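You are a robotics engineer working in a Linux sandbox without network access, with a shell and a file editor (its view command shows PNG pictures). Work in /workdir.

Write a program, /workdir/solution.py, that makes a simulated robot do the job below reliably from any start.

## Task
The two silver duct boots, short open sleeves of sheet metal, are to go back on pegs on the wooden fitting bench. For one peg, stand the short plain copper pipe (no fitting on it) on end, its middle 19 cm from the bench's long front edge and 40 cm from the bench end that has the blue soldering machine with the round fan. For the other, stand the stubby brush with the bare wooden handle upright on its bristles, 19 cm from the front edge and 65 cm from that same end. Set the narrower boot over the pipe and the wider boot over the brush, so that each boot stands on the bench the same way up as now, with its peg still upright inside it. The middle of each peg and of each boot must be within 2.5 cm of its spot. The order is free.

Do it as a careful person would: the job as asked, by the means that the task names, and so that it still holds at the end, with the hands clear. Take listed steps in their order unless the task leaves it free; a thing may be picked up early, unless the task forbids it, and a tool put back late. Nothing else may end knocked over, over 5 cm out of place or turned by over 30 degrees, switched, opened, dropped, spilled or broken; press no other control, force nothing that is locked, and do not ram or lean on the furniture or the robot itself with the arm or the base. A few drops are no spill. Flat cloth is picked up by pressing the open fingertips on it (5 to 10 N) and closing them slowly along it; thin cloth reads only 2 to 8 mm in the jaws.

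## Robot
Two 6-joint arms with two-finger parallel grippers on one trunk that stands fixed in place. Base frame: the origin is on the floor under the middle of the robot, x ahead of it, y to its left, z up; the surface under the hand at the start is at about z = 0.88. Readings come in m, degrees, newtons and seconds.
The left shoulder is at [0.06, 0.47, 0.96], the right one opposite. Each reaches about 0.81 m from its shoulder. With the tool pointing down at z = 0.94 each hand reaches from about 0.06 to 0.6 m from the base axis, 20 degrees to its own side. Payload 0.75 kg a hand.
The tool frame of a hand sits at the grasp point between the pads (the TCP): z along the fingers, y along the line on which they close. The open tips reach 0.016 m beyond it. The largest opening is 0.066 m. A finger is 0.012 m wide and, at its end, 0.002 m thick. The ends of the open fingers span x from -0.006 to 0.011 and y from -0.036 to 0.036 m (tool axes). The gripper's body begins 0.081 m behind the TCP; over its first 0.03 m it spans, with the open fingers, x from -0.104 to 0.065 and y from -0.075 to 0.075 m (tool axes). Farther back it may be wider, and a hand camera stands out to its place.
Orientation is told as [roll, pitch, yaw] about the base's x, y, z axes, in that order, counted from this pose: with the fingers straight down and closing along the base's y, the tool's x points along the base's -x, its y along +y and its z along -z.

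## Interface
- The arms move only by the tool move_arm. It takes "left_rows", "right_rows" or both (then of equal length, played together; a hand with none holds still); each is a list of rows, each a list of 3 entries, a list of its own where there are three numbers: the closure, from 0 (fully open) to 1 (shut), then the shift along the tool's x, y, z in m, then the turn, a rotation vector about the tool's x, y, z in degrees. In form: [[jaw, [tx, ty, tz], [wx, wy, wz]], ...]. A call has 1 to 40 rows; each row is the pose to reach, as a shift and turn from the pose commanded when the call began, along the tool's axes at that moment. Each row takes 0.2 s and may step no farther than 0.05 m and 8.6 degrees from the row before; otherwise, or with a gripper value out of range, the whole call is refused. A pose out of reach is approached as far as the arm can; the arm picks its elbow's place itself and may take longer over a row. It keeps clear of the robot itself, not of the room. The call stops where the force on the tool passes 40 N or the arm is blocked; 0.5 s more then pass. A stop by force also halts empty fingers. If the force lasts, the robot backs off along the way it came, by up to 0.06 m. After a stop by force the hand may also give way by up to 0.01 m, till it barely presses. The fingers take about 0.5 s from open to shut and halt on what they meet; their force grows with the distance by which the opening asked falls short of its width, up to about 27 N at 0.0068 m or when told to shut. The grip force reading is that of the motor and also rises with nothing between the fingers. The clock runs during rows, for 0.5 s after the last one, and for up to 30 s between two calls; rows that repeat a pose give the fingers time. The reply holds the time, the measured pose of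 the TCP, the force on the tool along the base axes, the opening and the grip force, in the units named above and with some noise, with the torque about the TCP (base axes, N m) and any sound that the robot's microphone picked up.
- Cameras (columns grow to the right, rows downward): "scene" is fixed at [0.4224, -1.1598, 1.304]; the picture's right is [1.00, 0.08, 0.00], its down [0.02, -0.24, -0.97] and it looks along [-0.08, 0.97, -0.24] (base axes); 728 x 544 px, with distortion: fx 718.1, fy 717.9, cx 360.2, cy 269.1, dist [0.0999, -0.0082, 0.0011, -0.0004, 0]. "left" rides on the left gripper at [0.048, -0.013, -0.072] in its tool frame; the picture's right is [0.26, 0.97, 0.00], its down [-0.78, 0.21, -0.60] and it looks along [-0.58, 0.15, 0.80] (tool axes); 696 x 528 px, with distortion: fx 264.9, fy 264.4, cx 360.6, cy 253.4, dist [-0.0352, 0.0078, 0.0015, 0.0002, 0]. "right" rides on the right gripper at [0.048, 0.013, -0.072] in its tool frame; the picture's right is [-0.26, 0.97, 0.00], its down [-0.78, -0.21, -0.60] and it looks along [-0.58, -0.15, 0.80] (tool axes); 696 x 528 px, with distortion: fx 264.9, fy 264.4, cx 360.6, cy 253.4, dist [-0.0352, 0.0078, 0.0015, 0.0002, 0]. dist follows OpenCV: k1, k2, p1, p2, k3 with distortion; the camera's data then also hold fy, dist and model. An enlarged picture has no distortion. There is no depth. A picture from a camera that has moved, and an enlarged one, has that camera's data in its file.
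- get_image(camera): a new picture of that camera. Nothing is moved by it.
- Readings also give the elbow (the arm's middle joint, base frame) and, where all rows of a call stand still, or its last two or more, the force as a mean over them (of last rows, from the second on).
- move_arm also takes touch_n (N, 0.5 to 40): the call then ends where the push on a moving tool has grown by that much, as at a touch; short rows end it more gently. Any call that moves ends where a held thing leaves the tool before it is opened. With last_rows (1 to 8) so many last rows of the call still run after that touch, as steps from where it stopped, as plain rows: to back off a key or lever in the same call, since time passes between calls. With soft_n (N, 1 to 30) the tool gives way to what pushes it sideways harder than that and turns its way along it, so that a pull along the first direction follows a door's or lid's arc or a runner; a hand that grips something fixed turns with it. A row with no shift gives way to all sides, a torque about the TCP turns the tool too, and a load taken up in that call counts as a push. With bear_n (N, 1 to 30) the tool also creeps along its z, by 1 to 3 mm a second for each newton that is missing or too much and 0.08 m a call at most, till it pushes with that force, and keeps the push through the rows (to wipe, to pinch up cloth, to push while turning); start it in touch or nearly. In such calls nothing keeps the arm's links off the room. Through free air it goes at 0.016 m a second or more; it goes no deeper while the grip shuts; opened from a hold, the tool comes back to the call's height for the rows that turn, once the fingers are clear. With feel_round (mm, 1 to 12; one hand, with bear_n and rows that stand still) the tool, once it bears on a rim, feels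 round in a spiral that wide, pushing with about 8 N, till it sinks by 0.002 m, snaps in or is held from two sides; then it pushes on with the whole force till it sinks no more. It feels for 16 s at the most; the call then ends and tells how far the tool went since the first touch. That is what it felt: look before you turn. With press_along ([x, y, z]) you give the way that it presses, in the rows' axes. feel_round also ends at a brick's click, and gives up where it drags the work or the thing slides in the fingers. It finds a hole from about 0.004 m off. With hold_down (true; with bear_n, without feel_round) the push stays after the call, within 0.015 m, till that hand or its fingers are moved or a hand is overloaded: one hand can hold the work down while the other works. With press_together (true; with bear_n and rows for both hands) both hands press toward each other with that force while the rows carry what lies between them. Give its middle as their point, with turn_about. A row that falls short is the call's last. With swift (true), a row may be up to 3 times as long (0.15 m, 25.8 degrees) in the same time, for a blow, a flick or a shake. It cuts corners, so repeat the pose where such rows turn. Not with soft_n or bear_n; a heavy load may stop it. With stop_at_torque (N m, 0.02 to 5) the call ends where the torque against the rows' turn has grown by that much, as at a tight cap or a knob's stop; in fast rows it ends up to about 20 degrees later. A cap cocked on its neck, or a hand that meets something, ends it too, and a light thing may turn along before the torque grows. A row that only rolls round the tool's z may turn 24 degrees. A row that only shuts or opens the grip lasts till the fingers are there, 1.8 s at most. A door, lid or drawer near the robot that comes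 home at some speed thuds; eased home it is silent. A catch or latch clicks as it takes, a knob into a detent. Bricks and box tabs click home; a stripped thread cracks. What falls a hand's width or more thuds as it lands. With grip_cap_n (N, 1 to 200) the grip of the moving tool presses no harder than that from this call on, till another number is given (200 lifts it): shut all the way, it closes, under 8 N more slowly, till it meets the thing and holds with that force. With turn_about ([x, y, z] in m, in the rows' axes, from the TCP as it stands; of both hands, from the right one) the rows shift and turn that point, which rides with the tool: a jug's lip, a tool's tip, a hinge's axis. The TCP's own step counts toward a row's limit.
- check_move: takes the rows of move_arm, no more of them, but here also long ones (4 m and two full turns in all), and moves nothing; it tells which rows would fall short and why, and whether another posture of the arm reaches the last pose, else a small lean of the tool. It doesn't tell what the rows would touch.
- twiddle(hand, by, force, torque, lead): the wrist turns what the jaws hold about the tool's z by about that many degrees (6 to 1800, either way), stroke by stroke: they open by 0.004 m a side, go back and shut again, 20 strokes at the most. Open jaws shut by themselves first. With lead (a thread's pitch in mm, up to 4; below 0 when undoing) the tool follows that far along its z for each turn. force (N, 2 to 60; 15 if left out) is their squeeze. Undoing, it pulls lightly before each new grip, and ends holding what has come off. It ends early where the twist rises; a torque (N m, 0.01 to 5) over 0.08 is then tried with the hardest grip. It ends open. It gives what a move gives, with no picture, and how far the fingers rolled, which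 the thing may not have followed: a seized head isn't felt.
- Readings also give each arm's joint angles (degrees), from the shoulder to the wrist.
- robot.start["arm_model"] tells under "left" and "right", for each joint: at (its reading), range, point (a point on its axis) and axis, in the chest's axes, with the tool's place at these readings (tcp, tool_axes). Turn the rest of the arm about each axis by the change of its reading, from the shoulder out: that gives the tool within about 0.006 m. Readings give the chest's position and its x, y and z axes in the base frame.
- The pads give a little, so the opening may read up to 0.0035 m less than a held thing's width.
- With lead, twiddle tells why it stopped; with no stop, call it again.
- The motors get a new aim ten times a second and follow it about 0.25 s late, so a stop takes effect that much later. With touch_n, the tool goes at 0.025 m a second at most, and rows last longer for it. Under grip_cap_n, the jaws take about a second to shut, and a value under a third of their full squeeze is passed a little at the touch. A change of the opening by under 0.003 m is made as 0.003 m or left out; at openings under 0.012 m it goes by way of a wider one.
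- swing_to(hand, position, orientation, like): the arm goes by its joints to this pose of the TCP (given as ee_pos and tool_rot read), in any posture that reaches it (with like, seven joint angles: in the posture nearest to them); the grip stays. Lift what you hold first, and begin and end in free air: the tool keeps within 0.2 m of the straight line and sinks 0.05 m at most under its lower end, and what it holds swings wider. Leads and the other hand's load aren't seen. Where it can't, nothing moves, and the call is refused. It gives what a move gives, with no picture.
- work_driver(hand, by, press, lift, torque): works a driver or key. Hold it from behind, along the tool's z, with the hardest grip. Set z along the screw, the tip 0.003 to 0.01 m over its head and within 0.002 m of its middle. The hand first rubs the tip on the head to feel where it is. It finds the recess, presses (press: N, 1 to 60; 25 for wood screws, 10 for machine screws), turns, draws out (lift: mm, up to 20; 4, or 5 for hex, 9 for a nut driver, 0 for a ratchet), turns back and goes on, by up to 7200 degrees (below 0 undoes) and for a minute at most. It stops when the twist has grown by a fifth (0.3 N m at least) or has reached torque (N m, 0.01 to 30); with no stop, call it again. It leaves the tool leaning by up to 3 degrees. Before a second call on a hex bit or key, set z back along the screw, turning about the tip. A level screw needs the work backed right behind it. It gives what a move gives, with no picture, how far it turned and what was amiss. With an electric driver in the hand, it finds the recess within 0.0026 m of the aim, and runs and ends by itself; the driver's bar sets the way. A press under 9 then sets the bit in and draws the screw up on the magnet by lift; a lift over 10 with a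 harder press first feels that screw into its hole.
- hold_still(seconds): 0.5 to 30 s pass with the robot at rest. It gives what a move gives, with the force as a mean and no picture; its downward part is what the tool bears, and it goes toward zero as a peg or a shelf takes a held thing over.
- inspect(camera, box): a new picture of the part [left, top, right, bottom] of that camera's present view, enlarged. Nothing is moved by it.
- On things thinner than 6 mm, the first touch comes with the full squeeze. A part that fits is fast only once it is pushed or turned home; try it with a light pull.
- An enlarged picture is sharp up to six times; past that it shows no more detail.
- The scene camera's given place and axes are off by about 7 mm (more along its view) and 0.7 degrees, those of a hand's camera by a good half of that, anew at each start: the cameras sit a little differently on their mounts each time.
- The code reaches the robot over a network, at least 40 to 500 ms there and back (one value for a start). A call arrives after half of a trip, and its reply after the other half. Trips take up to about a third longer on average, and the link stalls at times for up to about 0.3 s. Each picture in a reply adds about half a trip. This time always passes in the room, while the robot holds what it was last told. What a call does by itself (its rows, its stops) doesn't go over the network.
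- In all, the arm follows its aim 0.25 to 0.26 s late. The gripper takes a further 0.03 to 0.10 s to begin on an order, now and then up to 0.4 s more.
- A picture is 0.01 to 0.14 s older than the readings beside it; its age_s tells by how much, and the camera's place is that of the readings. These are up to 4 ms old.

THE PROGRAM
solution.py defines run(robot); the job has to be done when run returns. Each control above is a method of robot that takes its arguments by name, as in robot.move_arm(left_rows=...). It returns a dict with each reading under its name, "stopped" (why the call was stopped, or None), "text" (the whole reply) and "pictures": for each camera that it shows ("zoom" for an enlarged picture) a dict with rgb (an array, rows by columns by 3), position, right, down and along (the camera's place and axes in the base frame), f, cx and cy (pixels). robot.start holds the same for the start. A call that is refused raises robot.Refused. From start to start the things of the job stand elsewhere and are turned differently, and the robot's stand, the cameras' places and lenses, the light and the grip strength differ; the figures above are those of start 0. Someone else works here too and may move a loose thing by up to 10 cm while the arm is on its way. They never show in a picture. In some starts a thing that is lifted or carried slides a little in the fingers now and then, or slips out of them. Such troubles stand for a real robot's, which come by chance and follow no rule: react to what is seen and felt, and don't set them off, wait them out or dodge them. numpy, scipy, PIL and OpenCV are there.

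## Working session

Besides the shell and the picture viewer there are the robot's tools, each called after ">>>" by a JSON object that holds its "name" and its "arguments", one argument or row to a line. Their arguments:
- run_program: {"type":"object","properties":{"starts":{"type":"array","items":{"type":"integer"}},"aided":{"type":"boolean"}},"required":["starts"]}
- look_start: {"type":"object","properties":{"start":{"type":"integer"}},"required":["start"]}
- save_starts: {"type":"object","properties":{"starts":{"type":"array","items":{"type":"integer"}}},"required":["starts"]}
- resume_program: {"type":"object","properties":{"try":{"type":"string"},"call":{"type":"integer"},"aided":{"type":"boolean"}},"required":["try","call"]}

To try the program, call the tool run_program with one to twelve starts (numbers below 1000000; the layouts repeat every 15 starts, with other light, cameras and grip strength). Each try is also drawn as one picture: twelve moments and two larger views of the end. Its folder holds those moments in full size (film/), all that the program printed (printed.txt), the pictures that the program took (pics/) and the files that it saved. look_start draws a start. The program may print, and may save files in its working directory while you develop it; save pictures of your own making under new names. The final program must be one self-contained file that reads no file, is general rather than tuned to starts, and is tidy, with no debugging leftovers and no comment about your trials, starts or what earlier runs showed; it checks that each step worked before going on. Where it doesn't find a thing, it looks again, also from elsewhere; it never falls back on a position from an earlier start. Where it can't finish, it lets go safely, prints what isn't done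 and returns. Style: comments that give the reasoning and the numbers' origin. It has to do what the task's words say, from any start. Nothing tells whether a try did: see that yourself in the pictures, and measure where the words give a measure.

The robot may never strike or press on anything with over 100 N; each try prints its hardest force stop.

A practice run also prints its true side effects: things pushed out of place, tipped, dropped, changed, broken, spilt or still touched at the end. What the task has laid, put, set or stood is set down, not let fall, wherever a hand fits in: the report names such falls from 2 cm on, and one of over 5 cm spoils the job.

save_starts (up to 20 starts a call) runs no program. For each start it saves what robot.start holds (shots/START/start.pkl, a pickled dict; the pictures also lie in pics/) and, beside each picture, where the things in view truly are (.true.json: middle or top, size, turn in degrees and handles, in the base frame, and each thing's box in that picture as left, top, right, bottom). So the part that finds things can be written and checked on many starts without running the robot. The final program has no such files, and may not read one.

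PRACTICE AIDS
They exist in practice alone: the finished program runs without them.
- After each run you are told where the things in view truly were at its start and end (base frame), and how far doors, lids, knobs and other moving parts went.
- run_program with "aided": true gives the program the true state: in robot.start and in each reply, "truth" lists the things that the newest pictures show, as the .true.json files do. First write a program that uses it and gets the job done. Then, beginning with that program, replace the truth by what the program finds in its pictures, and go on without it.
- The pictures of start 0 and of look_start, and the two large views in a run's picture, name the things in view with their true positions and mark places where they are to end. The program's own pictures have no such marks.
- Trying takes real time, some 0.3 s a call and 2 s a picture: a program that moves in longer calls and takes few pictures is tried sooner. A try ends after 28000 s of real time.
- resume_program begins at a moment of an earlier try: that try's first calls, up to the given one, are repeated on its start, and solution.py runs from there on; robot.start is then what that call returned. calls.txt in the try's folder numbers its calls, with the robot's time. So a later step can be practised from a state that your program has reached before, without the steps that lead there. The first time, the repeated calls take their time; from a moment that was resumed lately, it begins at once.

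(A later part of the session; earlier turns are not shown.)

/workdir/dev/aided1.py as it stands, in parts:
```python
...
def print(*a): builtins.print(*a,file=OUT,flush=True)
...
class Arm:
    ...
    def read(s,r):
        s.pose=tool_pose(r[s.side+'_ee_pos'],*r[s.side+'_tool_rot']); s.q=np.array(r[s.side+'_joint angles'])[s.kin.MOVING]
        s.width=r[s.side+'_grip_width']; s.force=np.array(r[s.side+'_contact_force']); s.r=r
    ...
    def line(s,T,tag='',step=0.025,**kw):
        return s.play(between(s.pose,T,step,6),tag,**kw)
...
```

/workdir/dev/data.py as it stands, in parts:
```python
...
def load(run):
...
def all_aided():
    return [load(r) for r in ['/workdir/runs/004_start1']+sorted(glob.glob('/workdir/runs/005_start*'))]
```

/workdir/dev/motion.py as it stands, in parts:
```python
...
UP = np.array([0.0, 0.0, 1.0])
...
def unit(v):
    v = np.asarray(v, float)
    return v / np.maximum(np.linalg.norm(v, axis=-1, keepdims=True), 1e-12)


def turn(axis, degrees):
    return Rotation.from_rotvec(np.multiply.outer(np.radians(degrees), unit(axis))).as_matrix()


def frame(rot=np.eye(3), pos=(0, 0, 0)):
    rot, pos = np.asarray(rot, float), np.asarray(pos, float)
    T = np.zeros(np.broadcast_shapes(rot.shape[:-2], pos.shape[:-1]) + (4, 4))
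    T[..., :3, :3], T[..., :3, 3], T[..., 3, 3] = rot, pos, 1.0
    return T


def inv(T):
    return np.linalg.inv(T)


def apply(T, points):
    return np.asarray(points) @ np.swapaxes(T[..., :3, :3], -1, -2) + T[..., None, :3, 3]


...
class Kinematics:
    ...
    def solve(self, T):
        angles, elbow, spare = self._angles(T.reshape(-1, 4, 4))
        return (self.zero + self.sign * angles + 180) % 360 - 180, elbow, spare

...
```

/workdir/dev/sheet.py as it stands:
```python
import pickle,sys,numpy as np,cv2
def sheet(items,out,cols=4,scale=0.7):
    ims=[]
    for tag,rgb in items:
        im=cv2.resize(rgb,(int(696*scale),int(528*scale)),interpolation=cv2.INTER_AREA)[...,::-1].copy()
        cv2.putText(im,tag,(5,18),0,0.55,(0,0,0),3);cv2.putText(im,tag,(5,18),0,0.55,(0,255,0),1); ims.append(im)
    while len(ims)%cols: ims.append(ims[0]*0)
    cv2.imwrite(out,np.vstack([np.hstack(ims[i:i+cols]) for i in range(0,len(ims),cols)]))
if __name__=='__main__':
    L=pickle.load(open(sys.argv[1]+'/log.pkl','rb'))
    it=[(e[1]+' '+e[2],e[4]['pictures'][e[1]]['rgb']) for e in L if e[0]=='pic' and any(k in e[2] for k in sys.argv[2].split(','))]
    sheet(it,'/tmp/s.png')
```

View /tmp/s.png

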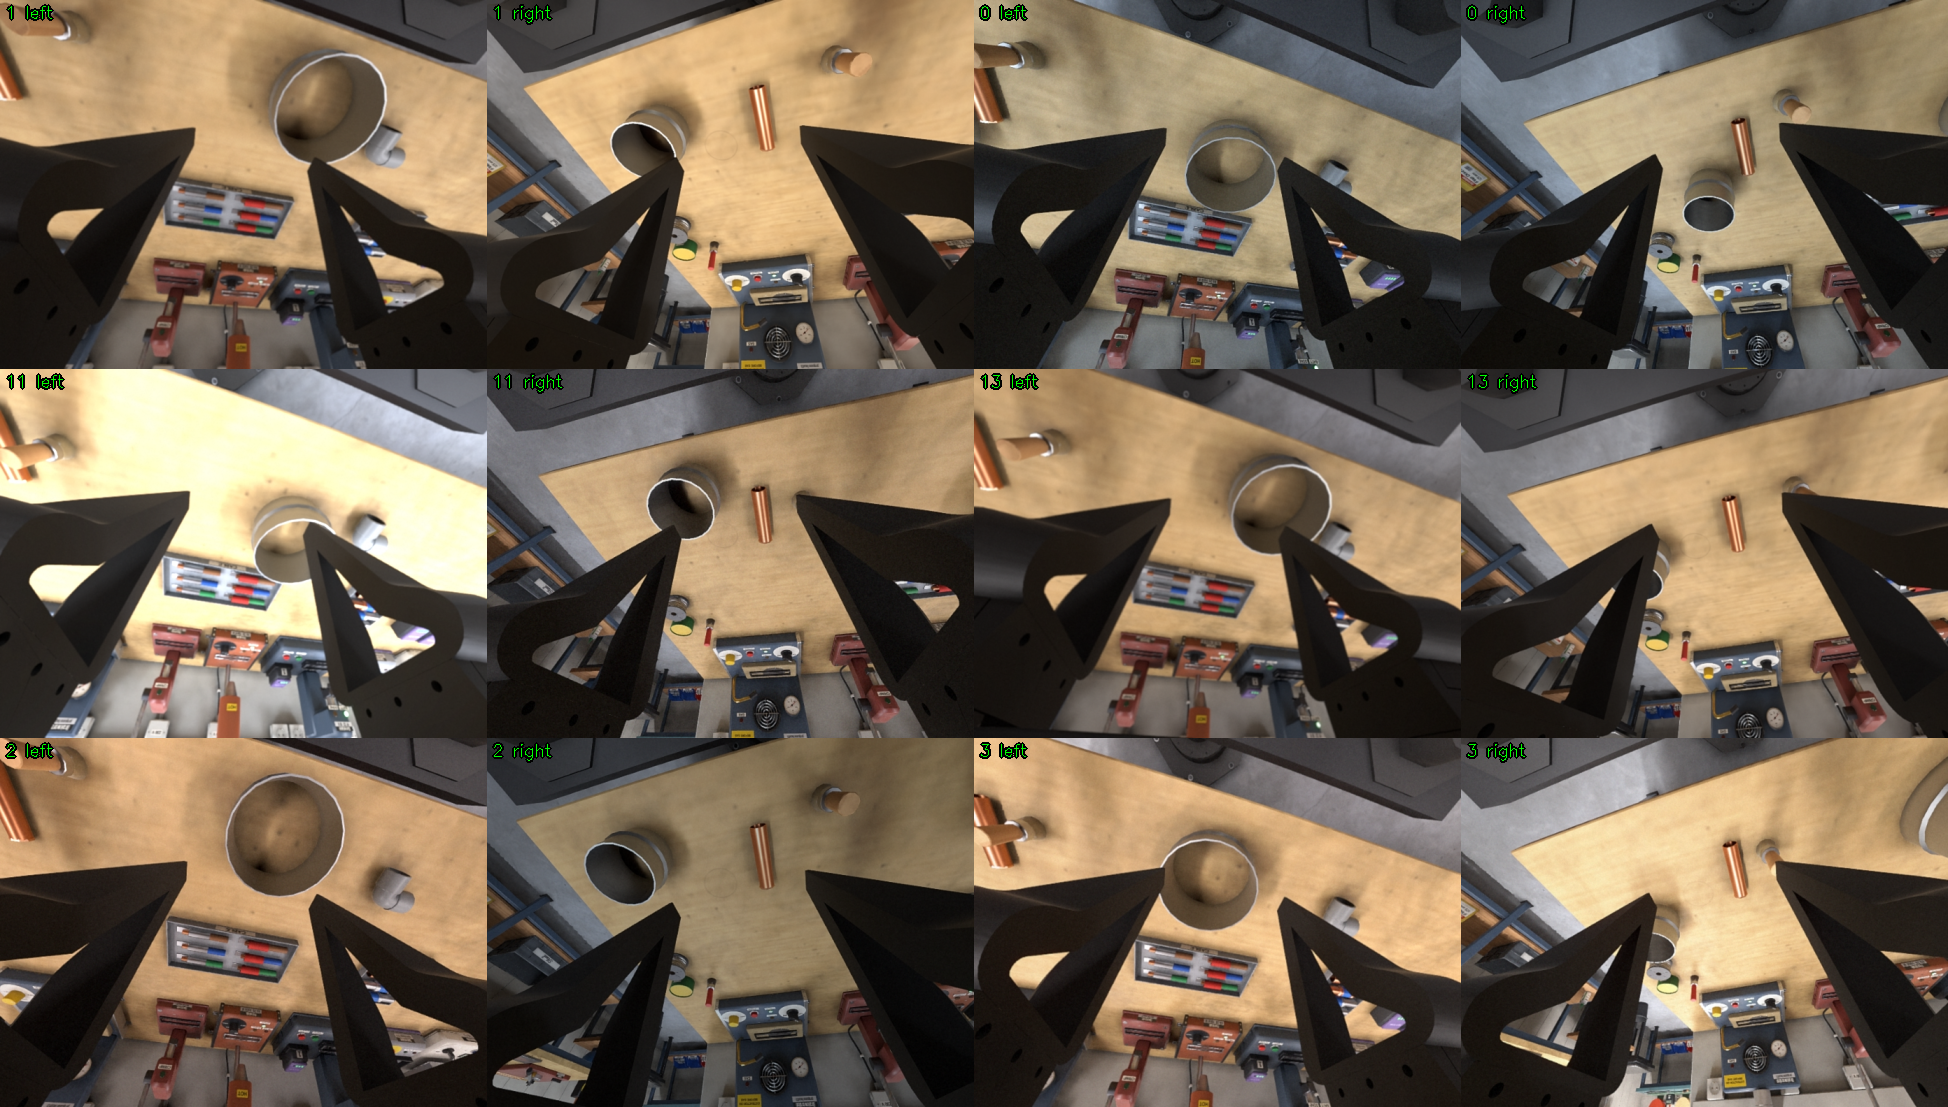

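```bash
cd /workdir/dev; cat > vision.py <<'E'
import cv2
from motion import *

# Each thing is a stack of round pieces along its own z: (z, radius) at the lower and upper end.
PIECES = {"pipe": [(0, .0135, .11, .0135)],
          "brush": [(0, .0185, .0205, .0155), (.0205, .016, .0345, .016), (.0345, .011, .085, .013)],
          "narrow": [(0, .0505, .09, .0505)],
          "wide": [(0, .0755, .09, .0755)]}
BOOTS = ("narrow", "wide")
HEIGHT = {name: p[-1][2] for name, p in PIECES.items()}
RADIUS = {name: p[0][1] for name, p in PIECES.items()}
# Circles that show as lines in a picture: z, radius, number of points, bright rim or plain edge.
RINGS = {"pipe": [(0, .0135, 16, 0), (.11, .0135, 16, 0)],
         "brush": [(0, .0185, 16, 0), (.0205, .016, 16, 0), (.0345, .016, 16, 0), (.085, .013, 24, 0)],
         "narrow": [(0, .0505, 32, 0), (.09, .0497, 48, 1)],
         "wide": [(0, .0755, 32, 0), (.09, .0745, 48, 1)]}
BINS = 12


def finger_points(opening):
    return np.array([[(x, side * (opening / 2 + y), z)
                      for z, half, thick in ((.016, .007, .003), (-.009, .016, .013), (-.035, .024, .023), (-.058, .031, .027))
                      for x in (-half, 0, half) for y in (0, thick)] for side in (1, -1)])


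def along_axis(foot, axis):
    """The pose of a round thing from its foot and axis; its spin about the axis is of no account."""
    axis = unit(axis)
    w = np.cross(UP, axis)
    w = unit(w + [1e-9, 0, 0]) * np.arccos(np.clip(axis[..., 2:], -1, 1))
    return frame(Rotation.from_rotvec(w).as_matrix(), foot)


def screened(points, eye, name):
    """Which points are hidden from the eye by the thing; all in the thing's own frame."""
    d = eye - points
    a = d[..., 0]**2 + d[..., 1]**2 + 1e-12
    b = (points[..., 0] * d[..., 0] + points[..., 1] * d[..., 1]) / a
    hidden = False
    for z0, r0, z1, r1 in PIECES[name]:
        square = b**2 - (points[..., 0]**2 + points[..., 1]**2 - (.96 * min(r0, r1))**2) / a
        root = np.sqrt(np.maximum(square, 0))
        near, far = np.clip(-b - root, 0, 1), np.clip(-b + root, 0, 1)
        za, zb = points[..., 2] + near * d[..., 2], points[..., 2] + far * d[..., 2]
        z0, z1 = z0 + .001, z1 - .001
        if name in BOOTS:
            hidden = hidden | (far > near) & (((near > 0) & (za > z0) & (za < z1)) | ((far < 1) & (zb > z0) & (zb < z1)))
        else:
            hidden = hidden | (far > near) & (np.maximum(za, zb) > z0) & (np.minimum(za, zb) < z1)
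    return hidden


def outline(name, eye):
    """Points on the lines that a thing shows to each eye, in its frame: points, directions, rim?, seen?"""
    points, ways, rim = [], [], []
    for z, r, n, bright in RINGS[name]:
        a = np.linspace(0, 2 * np.pi, n, endpoint=False) + 0 * eye[:, :1]
        points.append(np.stack([r * np.cos(a), r * np.sin(a), z + 0 * a], -1))
        ways.append(np.stack([-np.sin(a), np.cos(a), 0 * a], -1))
        rim += [bright] * n
    bearing, off = np.arctan2(eye[:, 1:2], eye[:, :1]), np.hypot(eye[:, 1:2], eye[:, :1])
    flank = len(rim)
    for z0, r0, z1, r1 in PIECES[name]:
        n = int((z1 - z0) / (.011 if name in BOOTS else .005))
        s = (np.arange(n) + .5) / n
        r, z = r0 + s * (r1 - r0), z0 + s * (z1 - z0)
        for side in (1, -1):
            a = bearing + side * np.arccos(np.minimum(r / off, 1))
            points.append(np.stack([r * np.cos(a), r * np.sin(a), z + 0 * a], -1))
            ways.append(unit(np.stack([(r1 - r0) * np.cos(a), (r1 - r0) * np.sin(a), z1 - z0 + 0 * a], -1)))
            rim += [0] * n
    points = np.concatenate(points, 1)
    seen = ~screened(points, eye[:, None], name)
    seen[:, flank:] &= off > 1.5 * RADIUS[name]
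    return points, np.concatenate(ways, 1), np.array(rim), seen


class View:
    """A picture of a hand's camera, freed of distortion, with its edges sorted by direction."""

    def __init__(self, picture, tool, opening):
        self.pose = frame(Rotation.from_matrix(np.column_stack([picture[k] for k in ("right", "down", "along")])).as_matrix(), picture["position"])
        self.tool = tool
        self.f = np.array([picture["f"], picture["fy"]])
        self.centre = np.array([picture["cx"], picture["cy"]])
        lens = np.array([[self.f[0], 0, self.centre[0]], [0, self.f[1], self.centre[1]], [0, 0, 1]])
        self.size = np.array(picture["rgb"].shape[1::-1])
        maps = cv2.initUndistortRectifyMap(lens, np.array(picture["dist"], float), None, lens, tuple(self.size), cv2.CV_32FC1)
        self.rgb = cv2.remap(picture["rgb"], *maps, cv2.INTER_CUBIC, borderMode=cv2.BORDER_REPLICATE)
        log = np.log(cv2.GaussianBlur(self.rgb.astype(np.float32), (0, 0), 1.0) + 12)
        self.colour = np.dstack([log.mean(2), log[..., 0] - log[..., 1], log[..., 1] - log[..., 2]])
        hand = np.zeros(log.shape[:2], np.uint8)
        for finger in finger_points(opening):
            spots = self.project(apply(inv(self.pose) @ tool, finger))
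            cv2.fillConvexPoly(hand, cv2.convexHull(np.clip(spots, -3000, 3000).astype(np.int32)), 1)
        hand = cv2.dilate(hand, np.ones((41, 41), np.uint8)) > 0
        warm = ~hand & (self.colour[..., 1] + self.colour[..., 2] > .25)
        self.wood = np.median(self.colour[warm], 0)
        self.colour -= self.wood
        dark = hand & (self.colour[..., 0] < -.6) & (self.colour[..., 1] + self.colour[..., 2] < .2 - self.wood[1] - self.wood[2])
        self.free = cv2.dilate(dark.astype(np.uint8), np.ones((9, 9), np.uint8)) == 0
        self.free[[0, 1, -2, -1]] = self.free[:, [0, 1, -2, -1]] = False
        self.lines = self._lines(log[..., 2])

    def _lines(self, blue):
        shades = self.colour * np.float32([1, 3, 2])
        gx, gy = (cv2.Sobel(shades, -1, *d, scale=1 / 8) for d in ((1, 0), (0, 1)))
        xx, xy, yy = (cv2.GaussianBlur(p.sum(2), (0, 0), .7) for p in (gx * gx, gx * gy, gy * gy))
        curves = []
        for s in (.8, 2.8):
            soft = cv2.GaussianBlur(blue, (0, 0), s)
            curves.append([cv2.Sobel(soft, -1, *d, scale=-(s + .4) / 4) for d in ((2, 0), (1, 1), (0, 2))])
        lines = np.zeros((2, BINS) + blue.shape, np.float32)
        for k in range(BINS):
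            c, s = np.float32([np.cos(np.pi * k / BINS), np.sin(np.pi * k / BINS)])
            across = c * c * xx + 2 * c * s * xy + s * s * yy
            edge = np.sqrt(np.abs(across)) - 1.5 * np.sqrt(np.abs(xx + yy - across))
            ridge = np.max([c * c * a + 2 * c * s * b + s * s * d - 2 * np.abs(s * s * a - 2 * c * s * b + c * c * d) for a, b, d in curves], 0)
            for kind, strength in enumerate((edge, ridge)):
                strength = np.maximum(strength, 0)
                top = cv2.dilate(strength, np.ones((5, 5), np.uint8)) + 1e-6
                lines[kind, k] = strength / (strength + .015) * (strength / top)**2 * self.free
        lines[1] = np.maximum(lines[1], .6 * lines[0])
        return lines

    def project(self, points):
        """Pixels of points given in the camera's frame."""
        return self.centre + self.f * points[..., :2] / np.maximum(points[..., 2:], .005)

    def index(self, pixels):
        p = np.clip(pixels + .5, 0, self.size - 1).astype(int)
        return p[..., 1], p[..., 0]
E
cat > t.py <<'E'
from data import *
from vision import *
import time
from sheet import sheet
A=all_aided(); pickle.dump(A,open('/tmp/A.pkl','wb'))
it=[]
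for s,tag,k in ((2,'survey',0),(2,'survey',1),(4,'survey',1),(2,'brush_hover',0)):
    d=[d for d in A[s] if d['tag']==tag][k]
    t=time.time(); v=View(d['pic'],d['tool'],d['width']); print(time.time()-t,v.wood)
    im=v.rgb.copy(); im[~v.free]=im[~v.free]//2+np.uint8([0,0,100])
    for n,T in d['truth'].items():
        M=inv(v.pose)@T; P,W,rim,seen=outline(n,inv(M)[None,:3,3])
        for p in v.project(apply(M,P[0][seen[0]])): cv2.circle(im,tuple(np.clip(p,-999,2000).round().astype(int)),1,(0,255,0),-1)
    it+=[(tag,im)]+[('',np.dstack([np.uint8(v.lines[k].max(0)*255)]*3)) for k in (0,1)]
sheet(it,'/tmp/s.png',3,0.85)
E
python t.py
```

```text
0.19220590591430664 [5.2604527  0.14814901 0.25885296]
0.14088225364685059 [5.0412     0.1770916  0.27419233]
0.11636805534362793 [4.781016  0.1348567 0.2599659]
0.11703109741210938 [5.165268   0.16225696 0.2811842 ]
```

View /tmp/s.png

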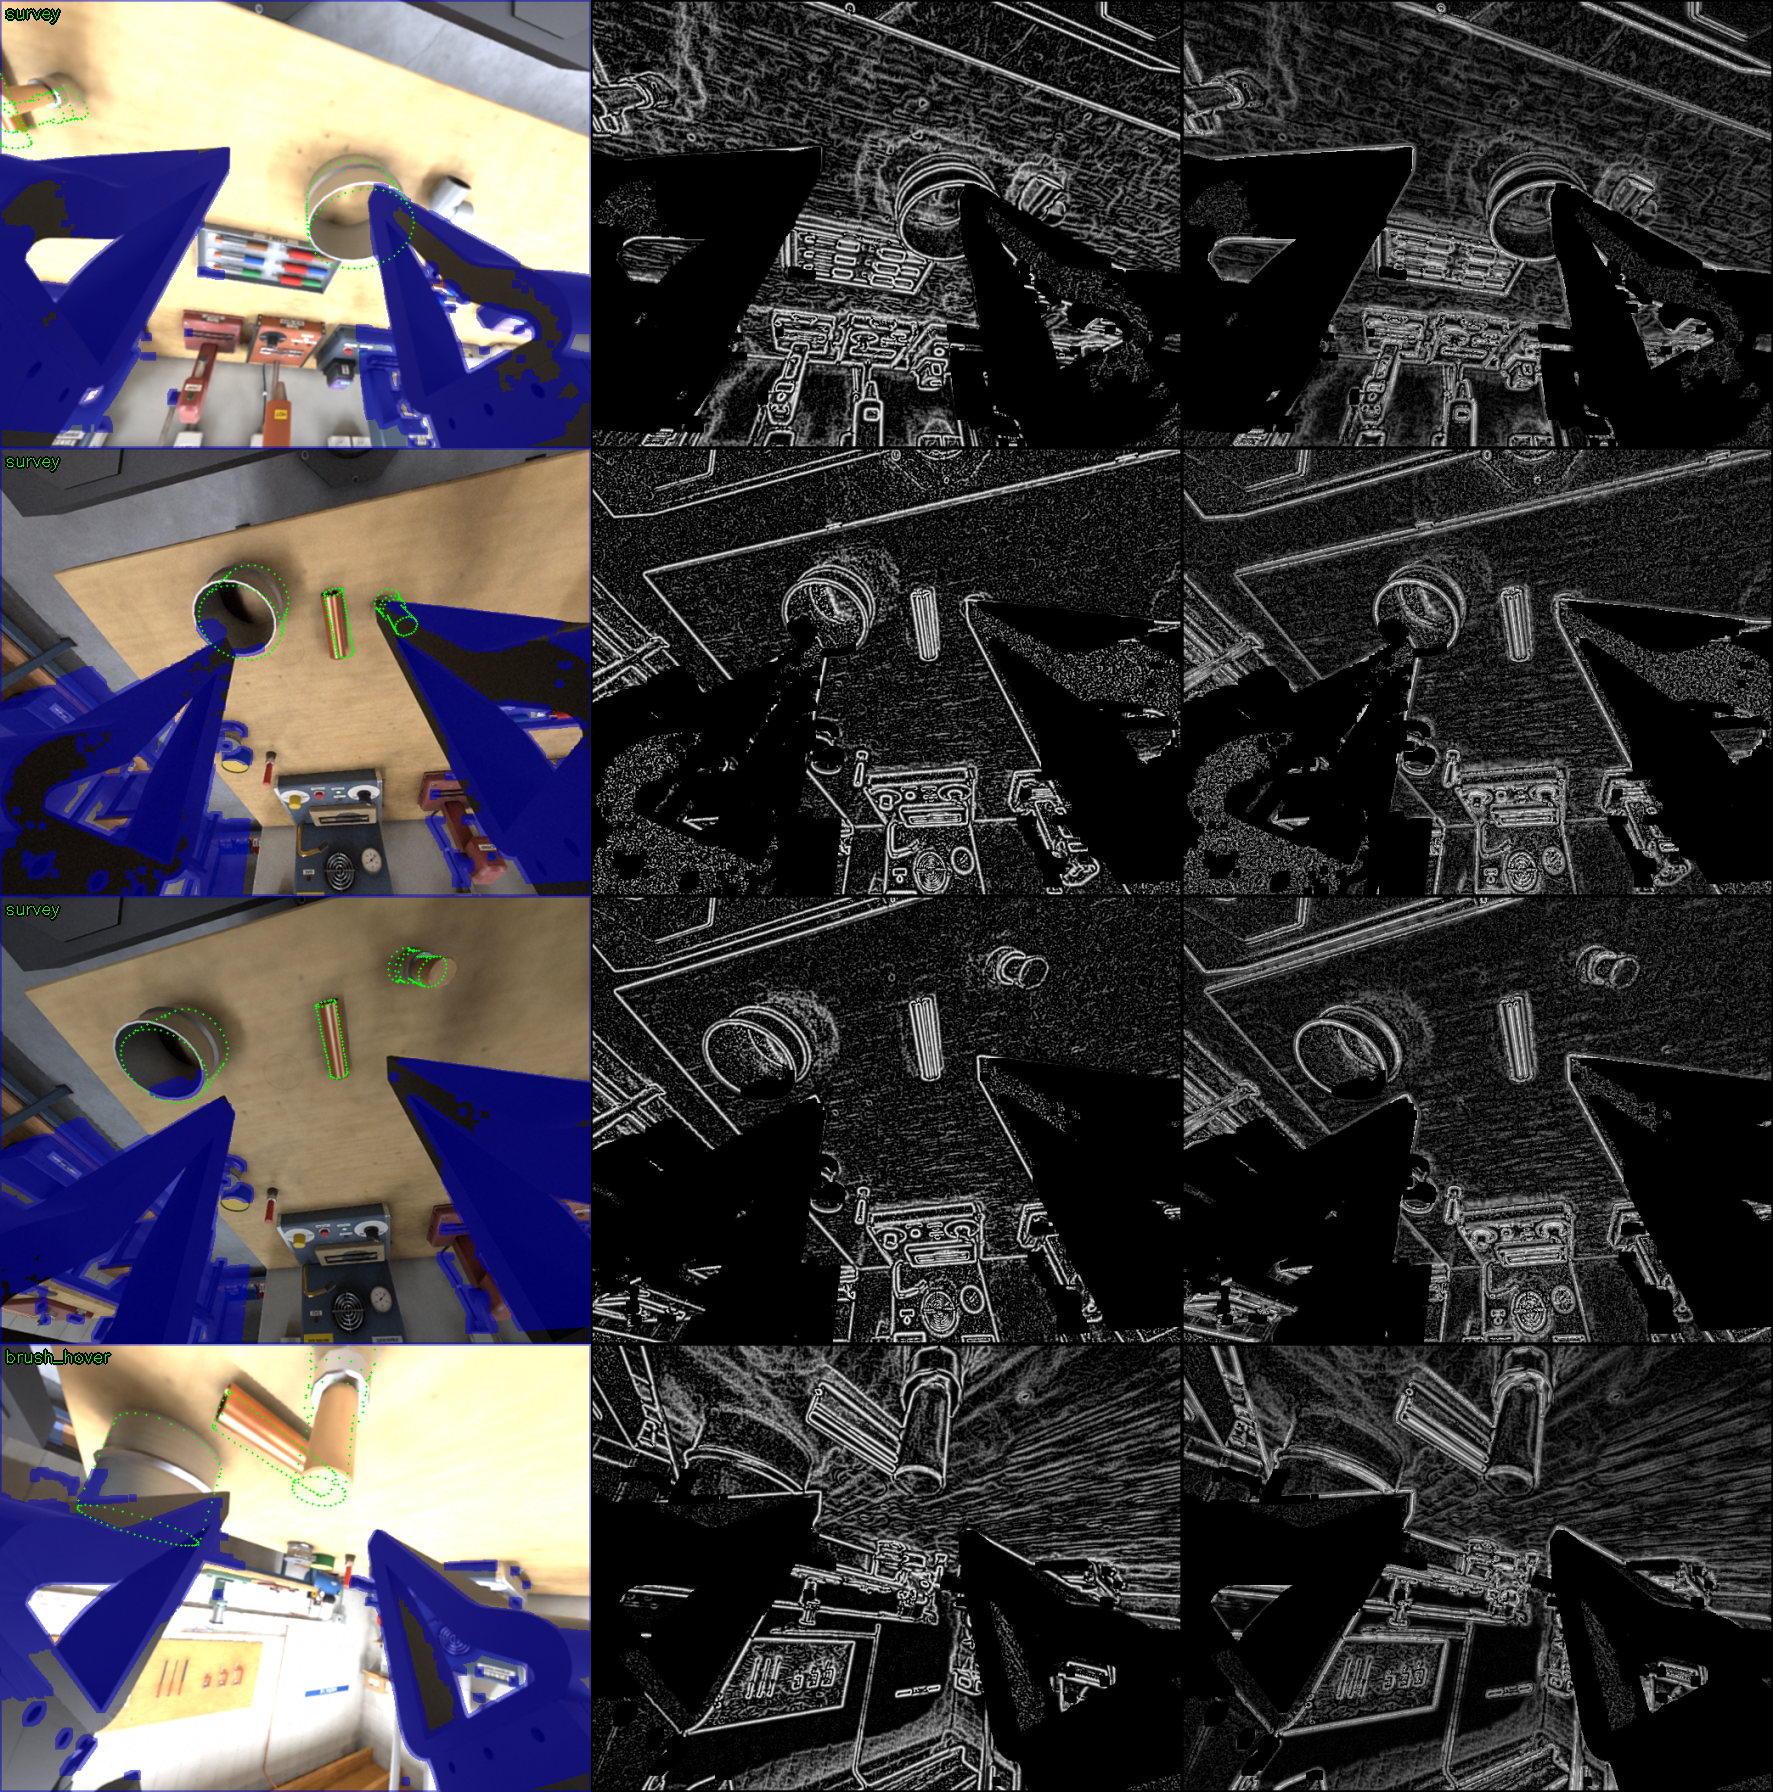

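```bash
cd /workdir/dev; python - <<'E'
s=open('vision.py').read()
s=s.replace('''"narrow": [(0, .0505, 32, 0), (.09, .0497, 48, 1)],
         "wide": [(0, .0755, 32, 0), (.09, .0745, 48, 1)]}''','''"narrow": [(0, .0505, 16, 0), (.047, .053, 32, 1), (.09, .0497, 48, 1)],
         "wide": [(0, .0755, 16, 0), (.047, .078, 32, 1), (.09, .0745, 48, 1)]}''')
s=s.replace("+ 12)","+ 20)")
a=s.index("        hand = cv2.dilate(hand"); b=s.index("        self.free[[0")
s=s[:a]+'''        core, reach = cv2.erode(hand, disc(12)) > 0, cv2.dilate(hand, disc(14)) > 0
        warm = ~reach & (self.colour[..., 1] + self.colour[..., 2] > .22)
        self.wood = np.median(self.colour[warm], 0)
        dark = self.colour[..., 0] < np.percentile(self.colour[core, 0], 30) + .3
        self.free = cv2.dilate((core | reach & dark).astype(np.uint8), disc(6)) == 0
        self.colour -= self.wood
'''+s[b:]
s=s.replace('''def along_axis''','''def disc(radius):
    return cv2.getStructuringElement(cv2.MORPH_ELLIPSE, (2 * radius + 1,) * 2)


def along_axis''')
s=s.replace('''        self.lines = self._lines(log[..., 2])
''','''        self.lines = self._lines(log[..., 2])
        self.near_lines = np.array([[cv2.dilate(m, disc(4)) for m in kind] for kind in self.lines])
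''')
s+='''
    def trace(self, name, poses):
        """The outline of a thing at each pose: local points, places in the camera's frame, pixels, normals, map, seen?"""
        M = inv(self.pose) @ poses
        points, ways, rim, seen = outline(name, inv(M)[:, :3, 3])
        X = apply(M, points)
        pixels = self.project(X)
        way = self.project(X + 1e-4 * ways @ np.swapaxes(M[:, :3, :3], 1, 2)) - pixels
        normals = unit(way[..., ::-1] * [1, -1])
        bins = np.round(np.arctan2(normals[..., 1], normals[..., 0]) * BINS / np.pi).astype(int) % BINS
        shown = seen & self.free[self.index(pixels)] & (X[..., 2] > .02)
        return Trace(points, X, pixels, normals, rim, bins, seen, shown)

    def match(self, t, reach):
        """How far along its normal the best line lies from each point (pixels), and how good it is."""
        steps = np.linspace(-1, 1, 2 * min(int(reach), 8) + 1) * reach
        spots = t.pixels[..., None, :] + steps[:, None] * t.normals[..., None, :]
        value = self.lines[(t.rim[:, None], t.bins[..., None]) + self.index(spots)] * np.exp(-(steps / reach)**2 / 1.5)
        weight = value**4 + 1e-9
        return (weight * steps).sum(-1) / weight.sum(-1), value.max(-1) * t.shown

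    def score(self, t, maps):
        value = maps[(t.rim, t.bins) + self.index(t.pixels)]
        return ((value - .25) * t.shown).sum(-1) / (t.seen.sum(-1) + 1), t.shown.sum(-1) / (t.seen.sum(-1) + 1)

    def refine(self, name, homes, x, spread, reaches):
        """Pulls poses, given as shifts and turns x from their homes, onto the picture's lines."""
        for reach in reaches:
            poses, middle = nudged(name, homes, x)
            t = self.trace(name, poses)
            off, good = self.match(t, reach)
            g = t.normals * self.f / np.maximum(t.X[..., 2:], .02)
            g = np.concatenate([g, -(g * t.X[..., :2]).sum(-1, keepdims=True) / np.maximum(t.X[..., 2:], .02)], -1) @ self.pose[:3, :3].T
            J = np.concatenate([g, np.cross(apply(self.pose, t.X) - middle[:, None], g)], -1)
            Jw = np.swapaxes(J * (good**2 / (.6 * reach)**2)[..., None], 1, 2)
            x = x + np.linalg.solve(Jw @ J + np.diag(spread**-2.), Jw @ off[..., None] - (x / spread**2)[..., None])[..., 0]
        return x

    def find(self, name, homes, spread, tries=3000):
        """The best fit of a thing near any of the poses; spread is how far it may be off in shift and turn."""
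        rng = np.random.default_rng(0)
        homes = homes.reshape(-1, 4, 4)
        homes = homes[rng.integers(len(homes), size=tries)]
        x = rng.normal(size=(tries, 6)) * spread * .8
        value = self.score(self.trace(name, nudged(name, homes, x)[0]), self.near_lines)[0]
        for keep, reaches in ((200, (10, 6, 4)), (30, (5, 3, 3, 2, 2))):
            best = np.argsort(-value)[:keep]
            homes, x = homes[best], self.refine(name, homes[best], x[best], spread, reaches)
            poses = nudged(name, homes, x)[0]
            value, share = self.score(self.trace(name, poses), self.lines)
            value = value - .004 * ((x / spread)**2).sum(-1)
        i = np.argmax(value)
        return poses[i], value[i], share[i]


from collections import namedtuple
Trace = namedtuple("Trace", "points X pixels normals rim bins seen shown")


def nudged(name, homes, x):
    middle = homes[:, :3, 3] + homes[:, :3, 2] * HEIGHT[name] / 2 + x[:, :3]
    R = Rotation.from_rotvec(x[:, 3:]).as_matrix() @ homes[:, :3, :3]
    return frame(R, middle - R[..., 2] * HEIGHT[name] / 2), middle
'''
open('vision.py','w').write(s)
E
cat > draw.py <<'E'
from vision import *
def overlay(v,fits,im=None,col=(0,255,0)):
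    if im is None:
        im=v.rgb.copy(); im[~v.free]=im[~v.free]//2+np.uint8([0,0,70])
    for n,T in fits:
        t=v.trace(n,T[None])
        for p in t.pixels[0][t.shown[0]]: cv2.circle(im,tuple((np.clip(p,-999,2000)*4).round().astype(int)),5,col,-1,cv2.LINE_AA,2)
    return im
def crop(v,n,T,im,size=200):
    t=v.trace(n,T[None]); p=np.clip(t.pixels[0],0,v.size); c=(p.min(0)+p.max(0))/2; w=max((p.max(0)-p.min(0)).max()*.62,30)
    k=size/(2*w); return cv2.warpAffine(im,np.array([[k,0,size/2-k*c[0]],[0,k,size/2-k*c[1]]]),(size,size),flags=cv2.INTER_CUBIC)
def shot(v,n,T,label='',size=200,others=()):
    t=v.trace(n,T[None]); p=np.clip(t.pixels[0],0,v.size); c=(p.min(0)+p.max(0))/2; w=max((p.max(0)-p.min(0)).max()*.65,30)
    k=size/(2*w); im=v.rgb.copy(); im[~v.free]=im[~v.free]//2+np.uint8([0,0,70])
    im=cv2.warpAffine(im,np.array([[k,0,size/2-k*c[0]],[0,k,size/2-k*c[1]]]),(size,size),flags=cv2.INTER_CUBIC)
    for P,col in [(o,(255,0,255)) for o in others]+[(T,(0,255,0))]:
        t=v.trace(n,P[None])
        for p in t.pixels[0][t.shown[0]]: cv2.circle(im,tuple((((p-c)*k+size/2)*4).round().astype(int)),4,col,-1,cv2.LINE_AA,2)
    im=im[...,::-1].copy()
    for i,l in enumerate(label.split('\n')):
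        cv2.putText(im,l,(2,12+13*i),0,.42,(0,0,0),3);cv2.putText(im,l,(2,12+13*i),0,.42,(255,255,255),1)
    return im
def grid(ims,out='/tmp/s.png',cols=9):
    ims=list(ims)
    while len(ims)%cols: ims.append(ims[0]*0)
    cv2.imwrite(out,np.vstack([np.hstack(ims[i:i+cols]) for i in range(0,len(ims),cols)]))
E
cat > t.py <<'E'
import pickle,time,sys
from draw import *
A=pickle.load(open('/tmp/A.pkl','rb'))
ims=[]
t0=time.time()
for n,tag in (('brush','high'),('brush','hover'),('pipe','high'),('pipe','hover'),('narrow','high'),('wide','high')):
  for run in A:
    d=[d for d in run if d['tag']==n+'_'+tag][0]
    v=View(d['pic'],d['tool'],d['width'])
    T0=d['truth'][n]
    T,val,share=v.find(n,T0,np.array([.012,.012,.01,.05,.05,.05]))
    e=(apply(T,[[0,0,HEIGHT[n]/2]])-apply(T0,[[0,0,HEIGHT[n]/2]]))[0]*1000
    ims.append(shot(v,n,T,f"{d['start']} {val:.2f} {share:.2f}\n{e.round().astype(int)} {np.degrees(np.arccos(T[:3,2]@T0[:3,2])):.1f}"))
print(time.time()-t0)
grid(ims)
E
python t.py
```

```text
16.86544179916382
```

View /tmp/s.png

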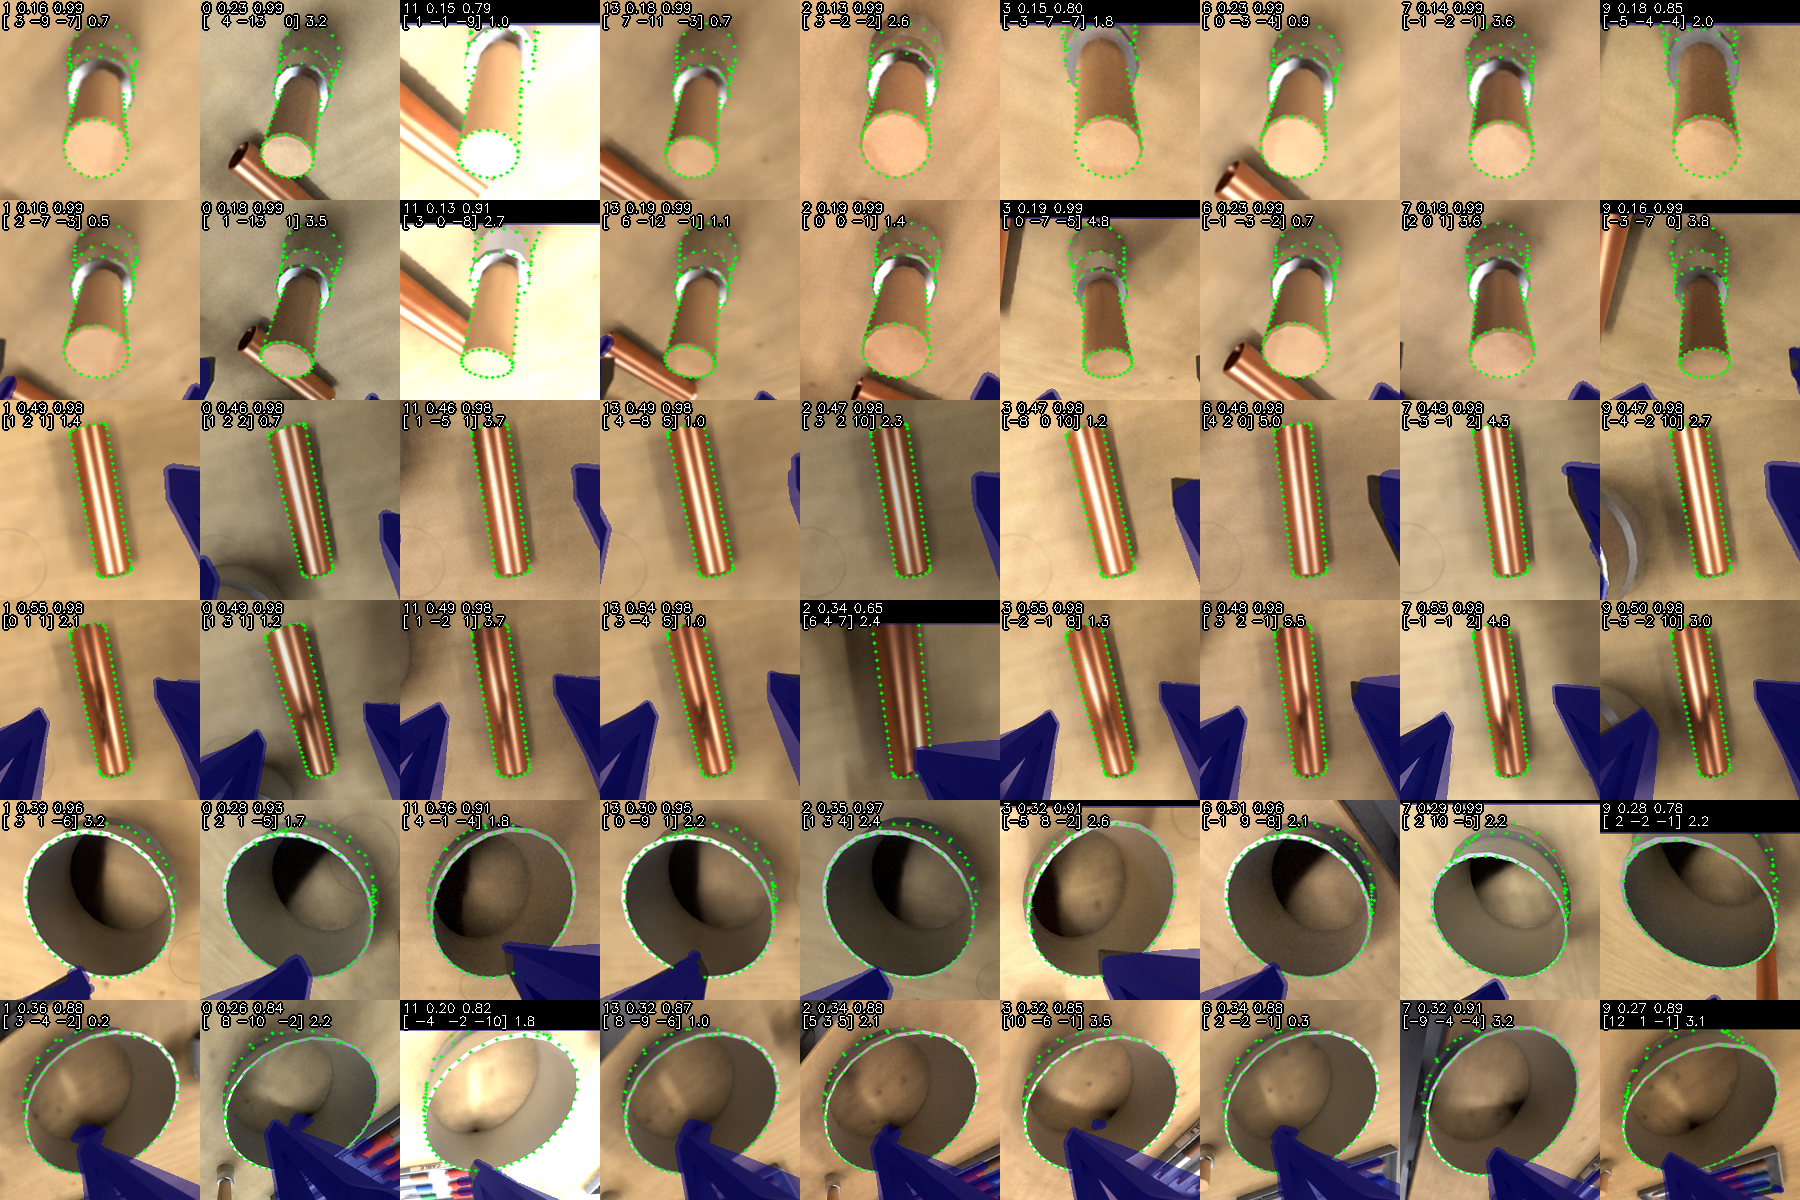

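```bash
cd /workdir/dev; python - <<'E'
s=open('vision.py').read()
s=s.replace("(.96 * min(r0, r1))**2","(min(r0, r1) - .001)**2")
s=s.replace('"narrow": [(0, .0505, 16, 0), ','"narrow": [(0, .0485, 32, 0), (0, .0505, 16, 0), ').replace('"wide": [(0, .0755, 16, 0), ','"wide": [(0, .0735, 32, 0), (0, .0755, 16, 0), ')
s=s.replace("(.0345, .016, 16, 0), ","(.0345, .016, 16, 0), (.0345, .011, 16, 0), ")
open('vision.py','w').write(s)
E
cat > t.py <<'E'
import pickle,time,sys
from draw import *
import vision
A=pickle.load(open('/tmp/A.pkl','rb'))
tiles=[]
for n in ('brush','pipe','narrow','wide'):
  zs=np.arange(-.008,HEIGHT[n]+.008,.0005); R=RADIUS[n]; rs=np.arange(max(.004,R-.014),R+.012,.0005)
  acc=np.zeros((4,len(zs),len(rs))); cnt=acc+1e-3
  for run in A:
   for tag in ('high','hover'):
    d=[d for d in run if d['tag']==n+'_'+tag][0]
    v=View(d['pic'],d['tool'],d['width'])
    T,val,share=v.find(n,d['truth'][n],np.array([.012,.012,.01,.05,.05,.05]))
    M=inv(v.pose)@T; eye=inv(M)[:3,3]; b=np.arctan2(eye[1],eye[0]); off=np.hypot(*eye[:2])
    Z,Rr=np.meshgrid(zs,rs,indexing='ij')
    def samp(a,way,kind,slot,chk=True):
        P=np.stack([Rr*np.cos(a),Rr*np.sin(a),Z],-1).reshape(-1,3)
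        W=np.stack([-np.sin(a)+0*Z,np.cos(a)+0*Z,0*Z],-1).reshape(-1,3) if way else np.array([0,0,1.])+0*P
        px=v.project(apply(M,P)); w=v.project(apply(M,P+1e-4*W))-px
        bins=np.round(np.arctan2(-w[:,0],w[:,1])*BINS/np.pi).astype(int)%BINS
        ok=v.free[v.index(px)]
        acc[slot]+=(v.lines[(kind,bins)+v.index(px)]*ok).reshape(Z.shape); cnt[slot]+=ok.reshape(Z.shape)
    for da in np.radians([-60,-45,-30,-15,0,15,30,45,60]):
        samp(b+da,1,0,0); samp(b+da,1,1,1); samp(b+np.pi+da,1,0,2)
    for sd in (1,-1): samp(b+sd*np.arccos(np.minimum(Rr/off,1)),0,0,3)
  for k in range(4):
    im=np.dstack([np.uint8(np.clip(acc[k]/cnt[k]*330,0,255))]*3); im=cv2.resize(im,None,fx=3,fy=3,interpolation=cv2.INTER_NEAREST)
    f=lambda z,r:(int(((r-rs[0])/.0005+.5)*3),int(((z-zs[0])/.0005+.5)*3))
    if k<3:
        for z,r,_,_ in RINGS[n]: cv2.circle(im,f(z,r),2,(0,0,255),-1)
    else:
        for z0,r0,z1,r1 in PIECES[n]: cv2.line(im,f(z0,r0),f(z1,r1),(0,0,255),1)
    t=np.zeros((770,im.shape[1]+4,3),np.uint8)+np.uint8([80,0,0]); t[:im.shape[0],:im.shape[1]]=im; tiles.append(t[::-1])
cv2.imwrite('/tmp/s.png',cv2.resize(np.hstack(tiles),None,fx=.8,fy=.8,interpolation=cv2.INTER_AREA))
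E
python t.py
```

```text
(no output)
```

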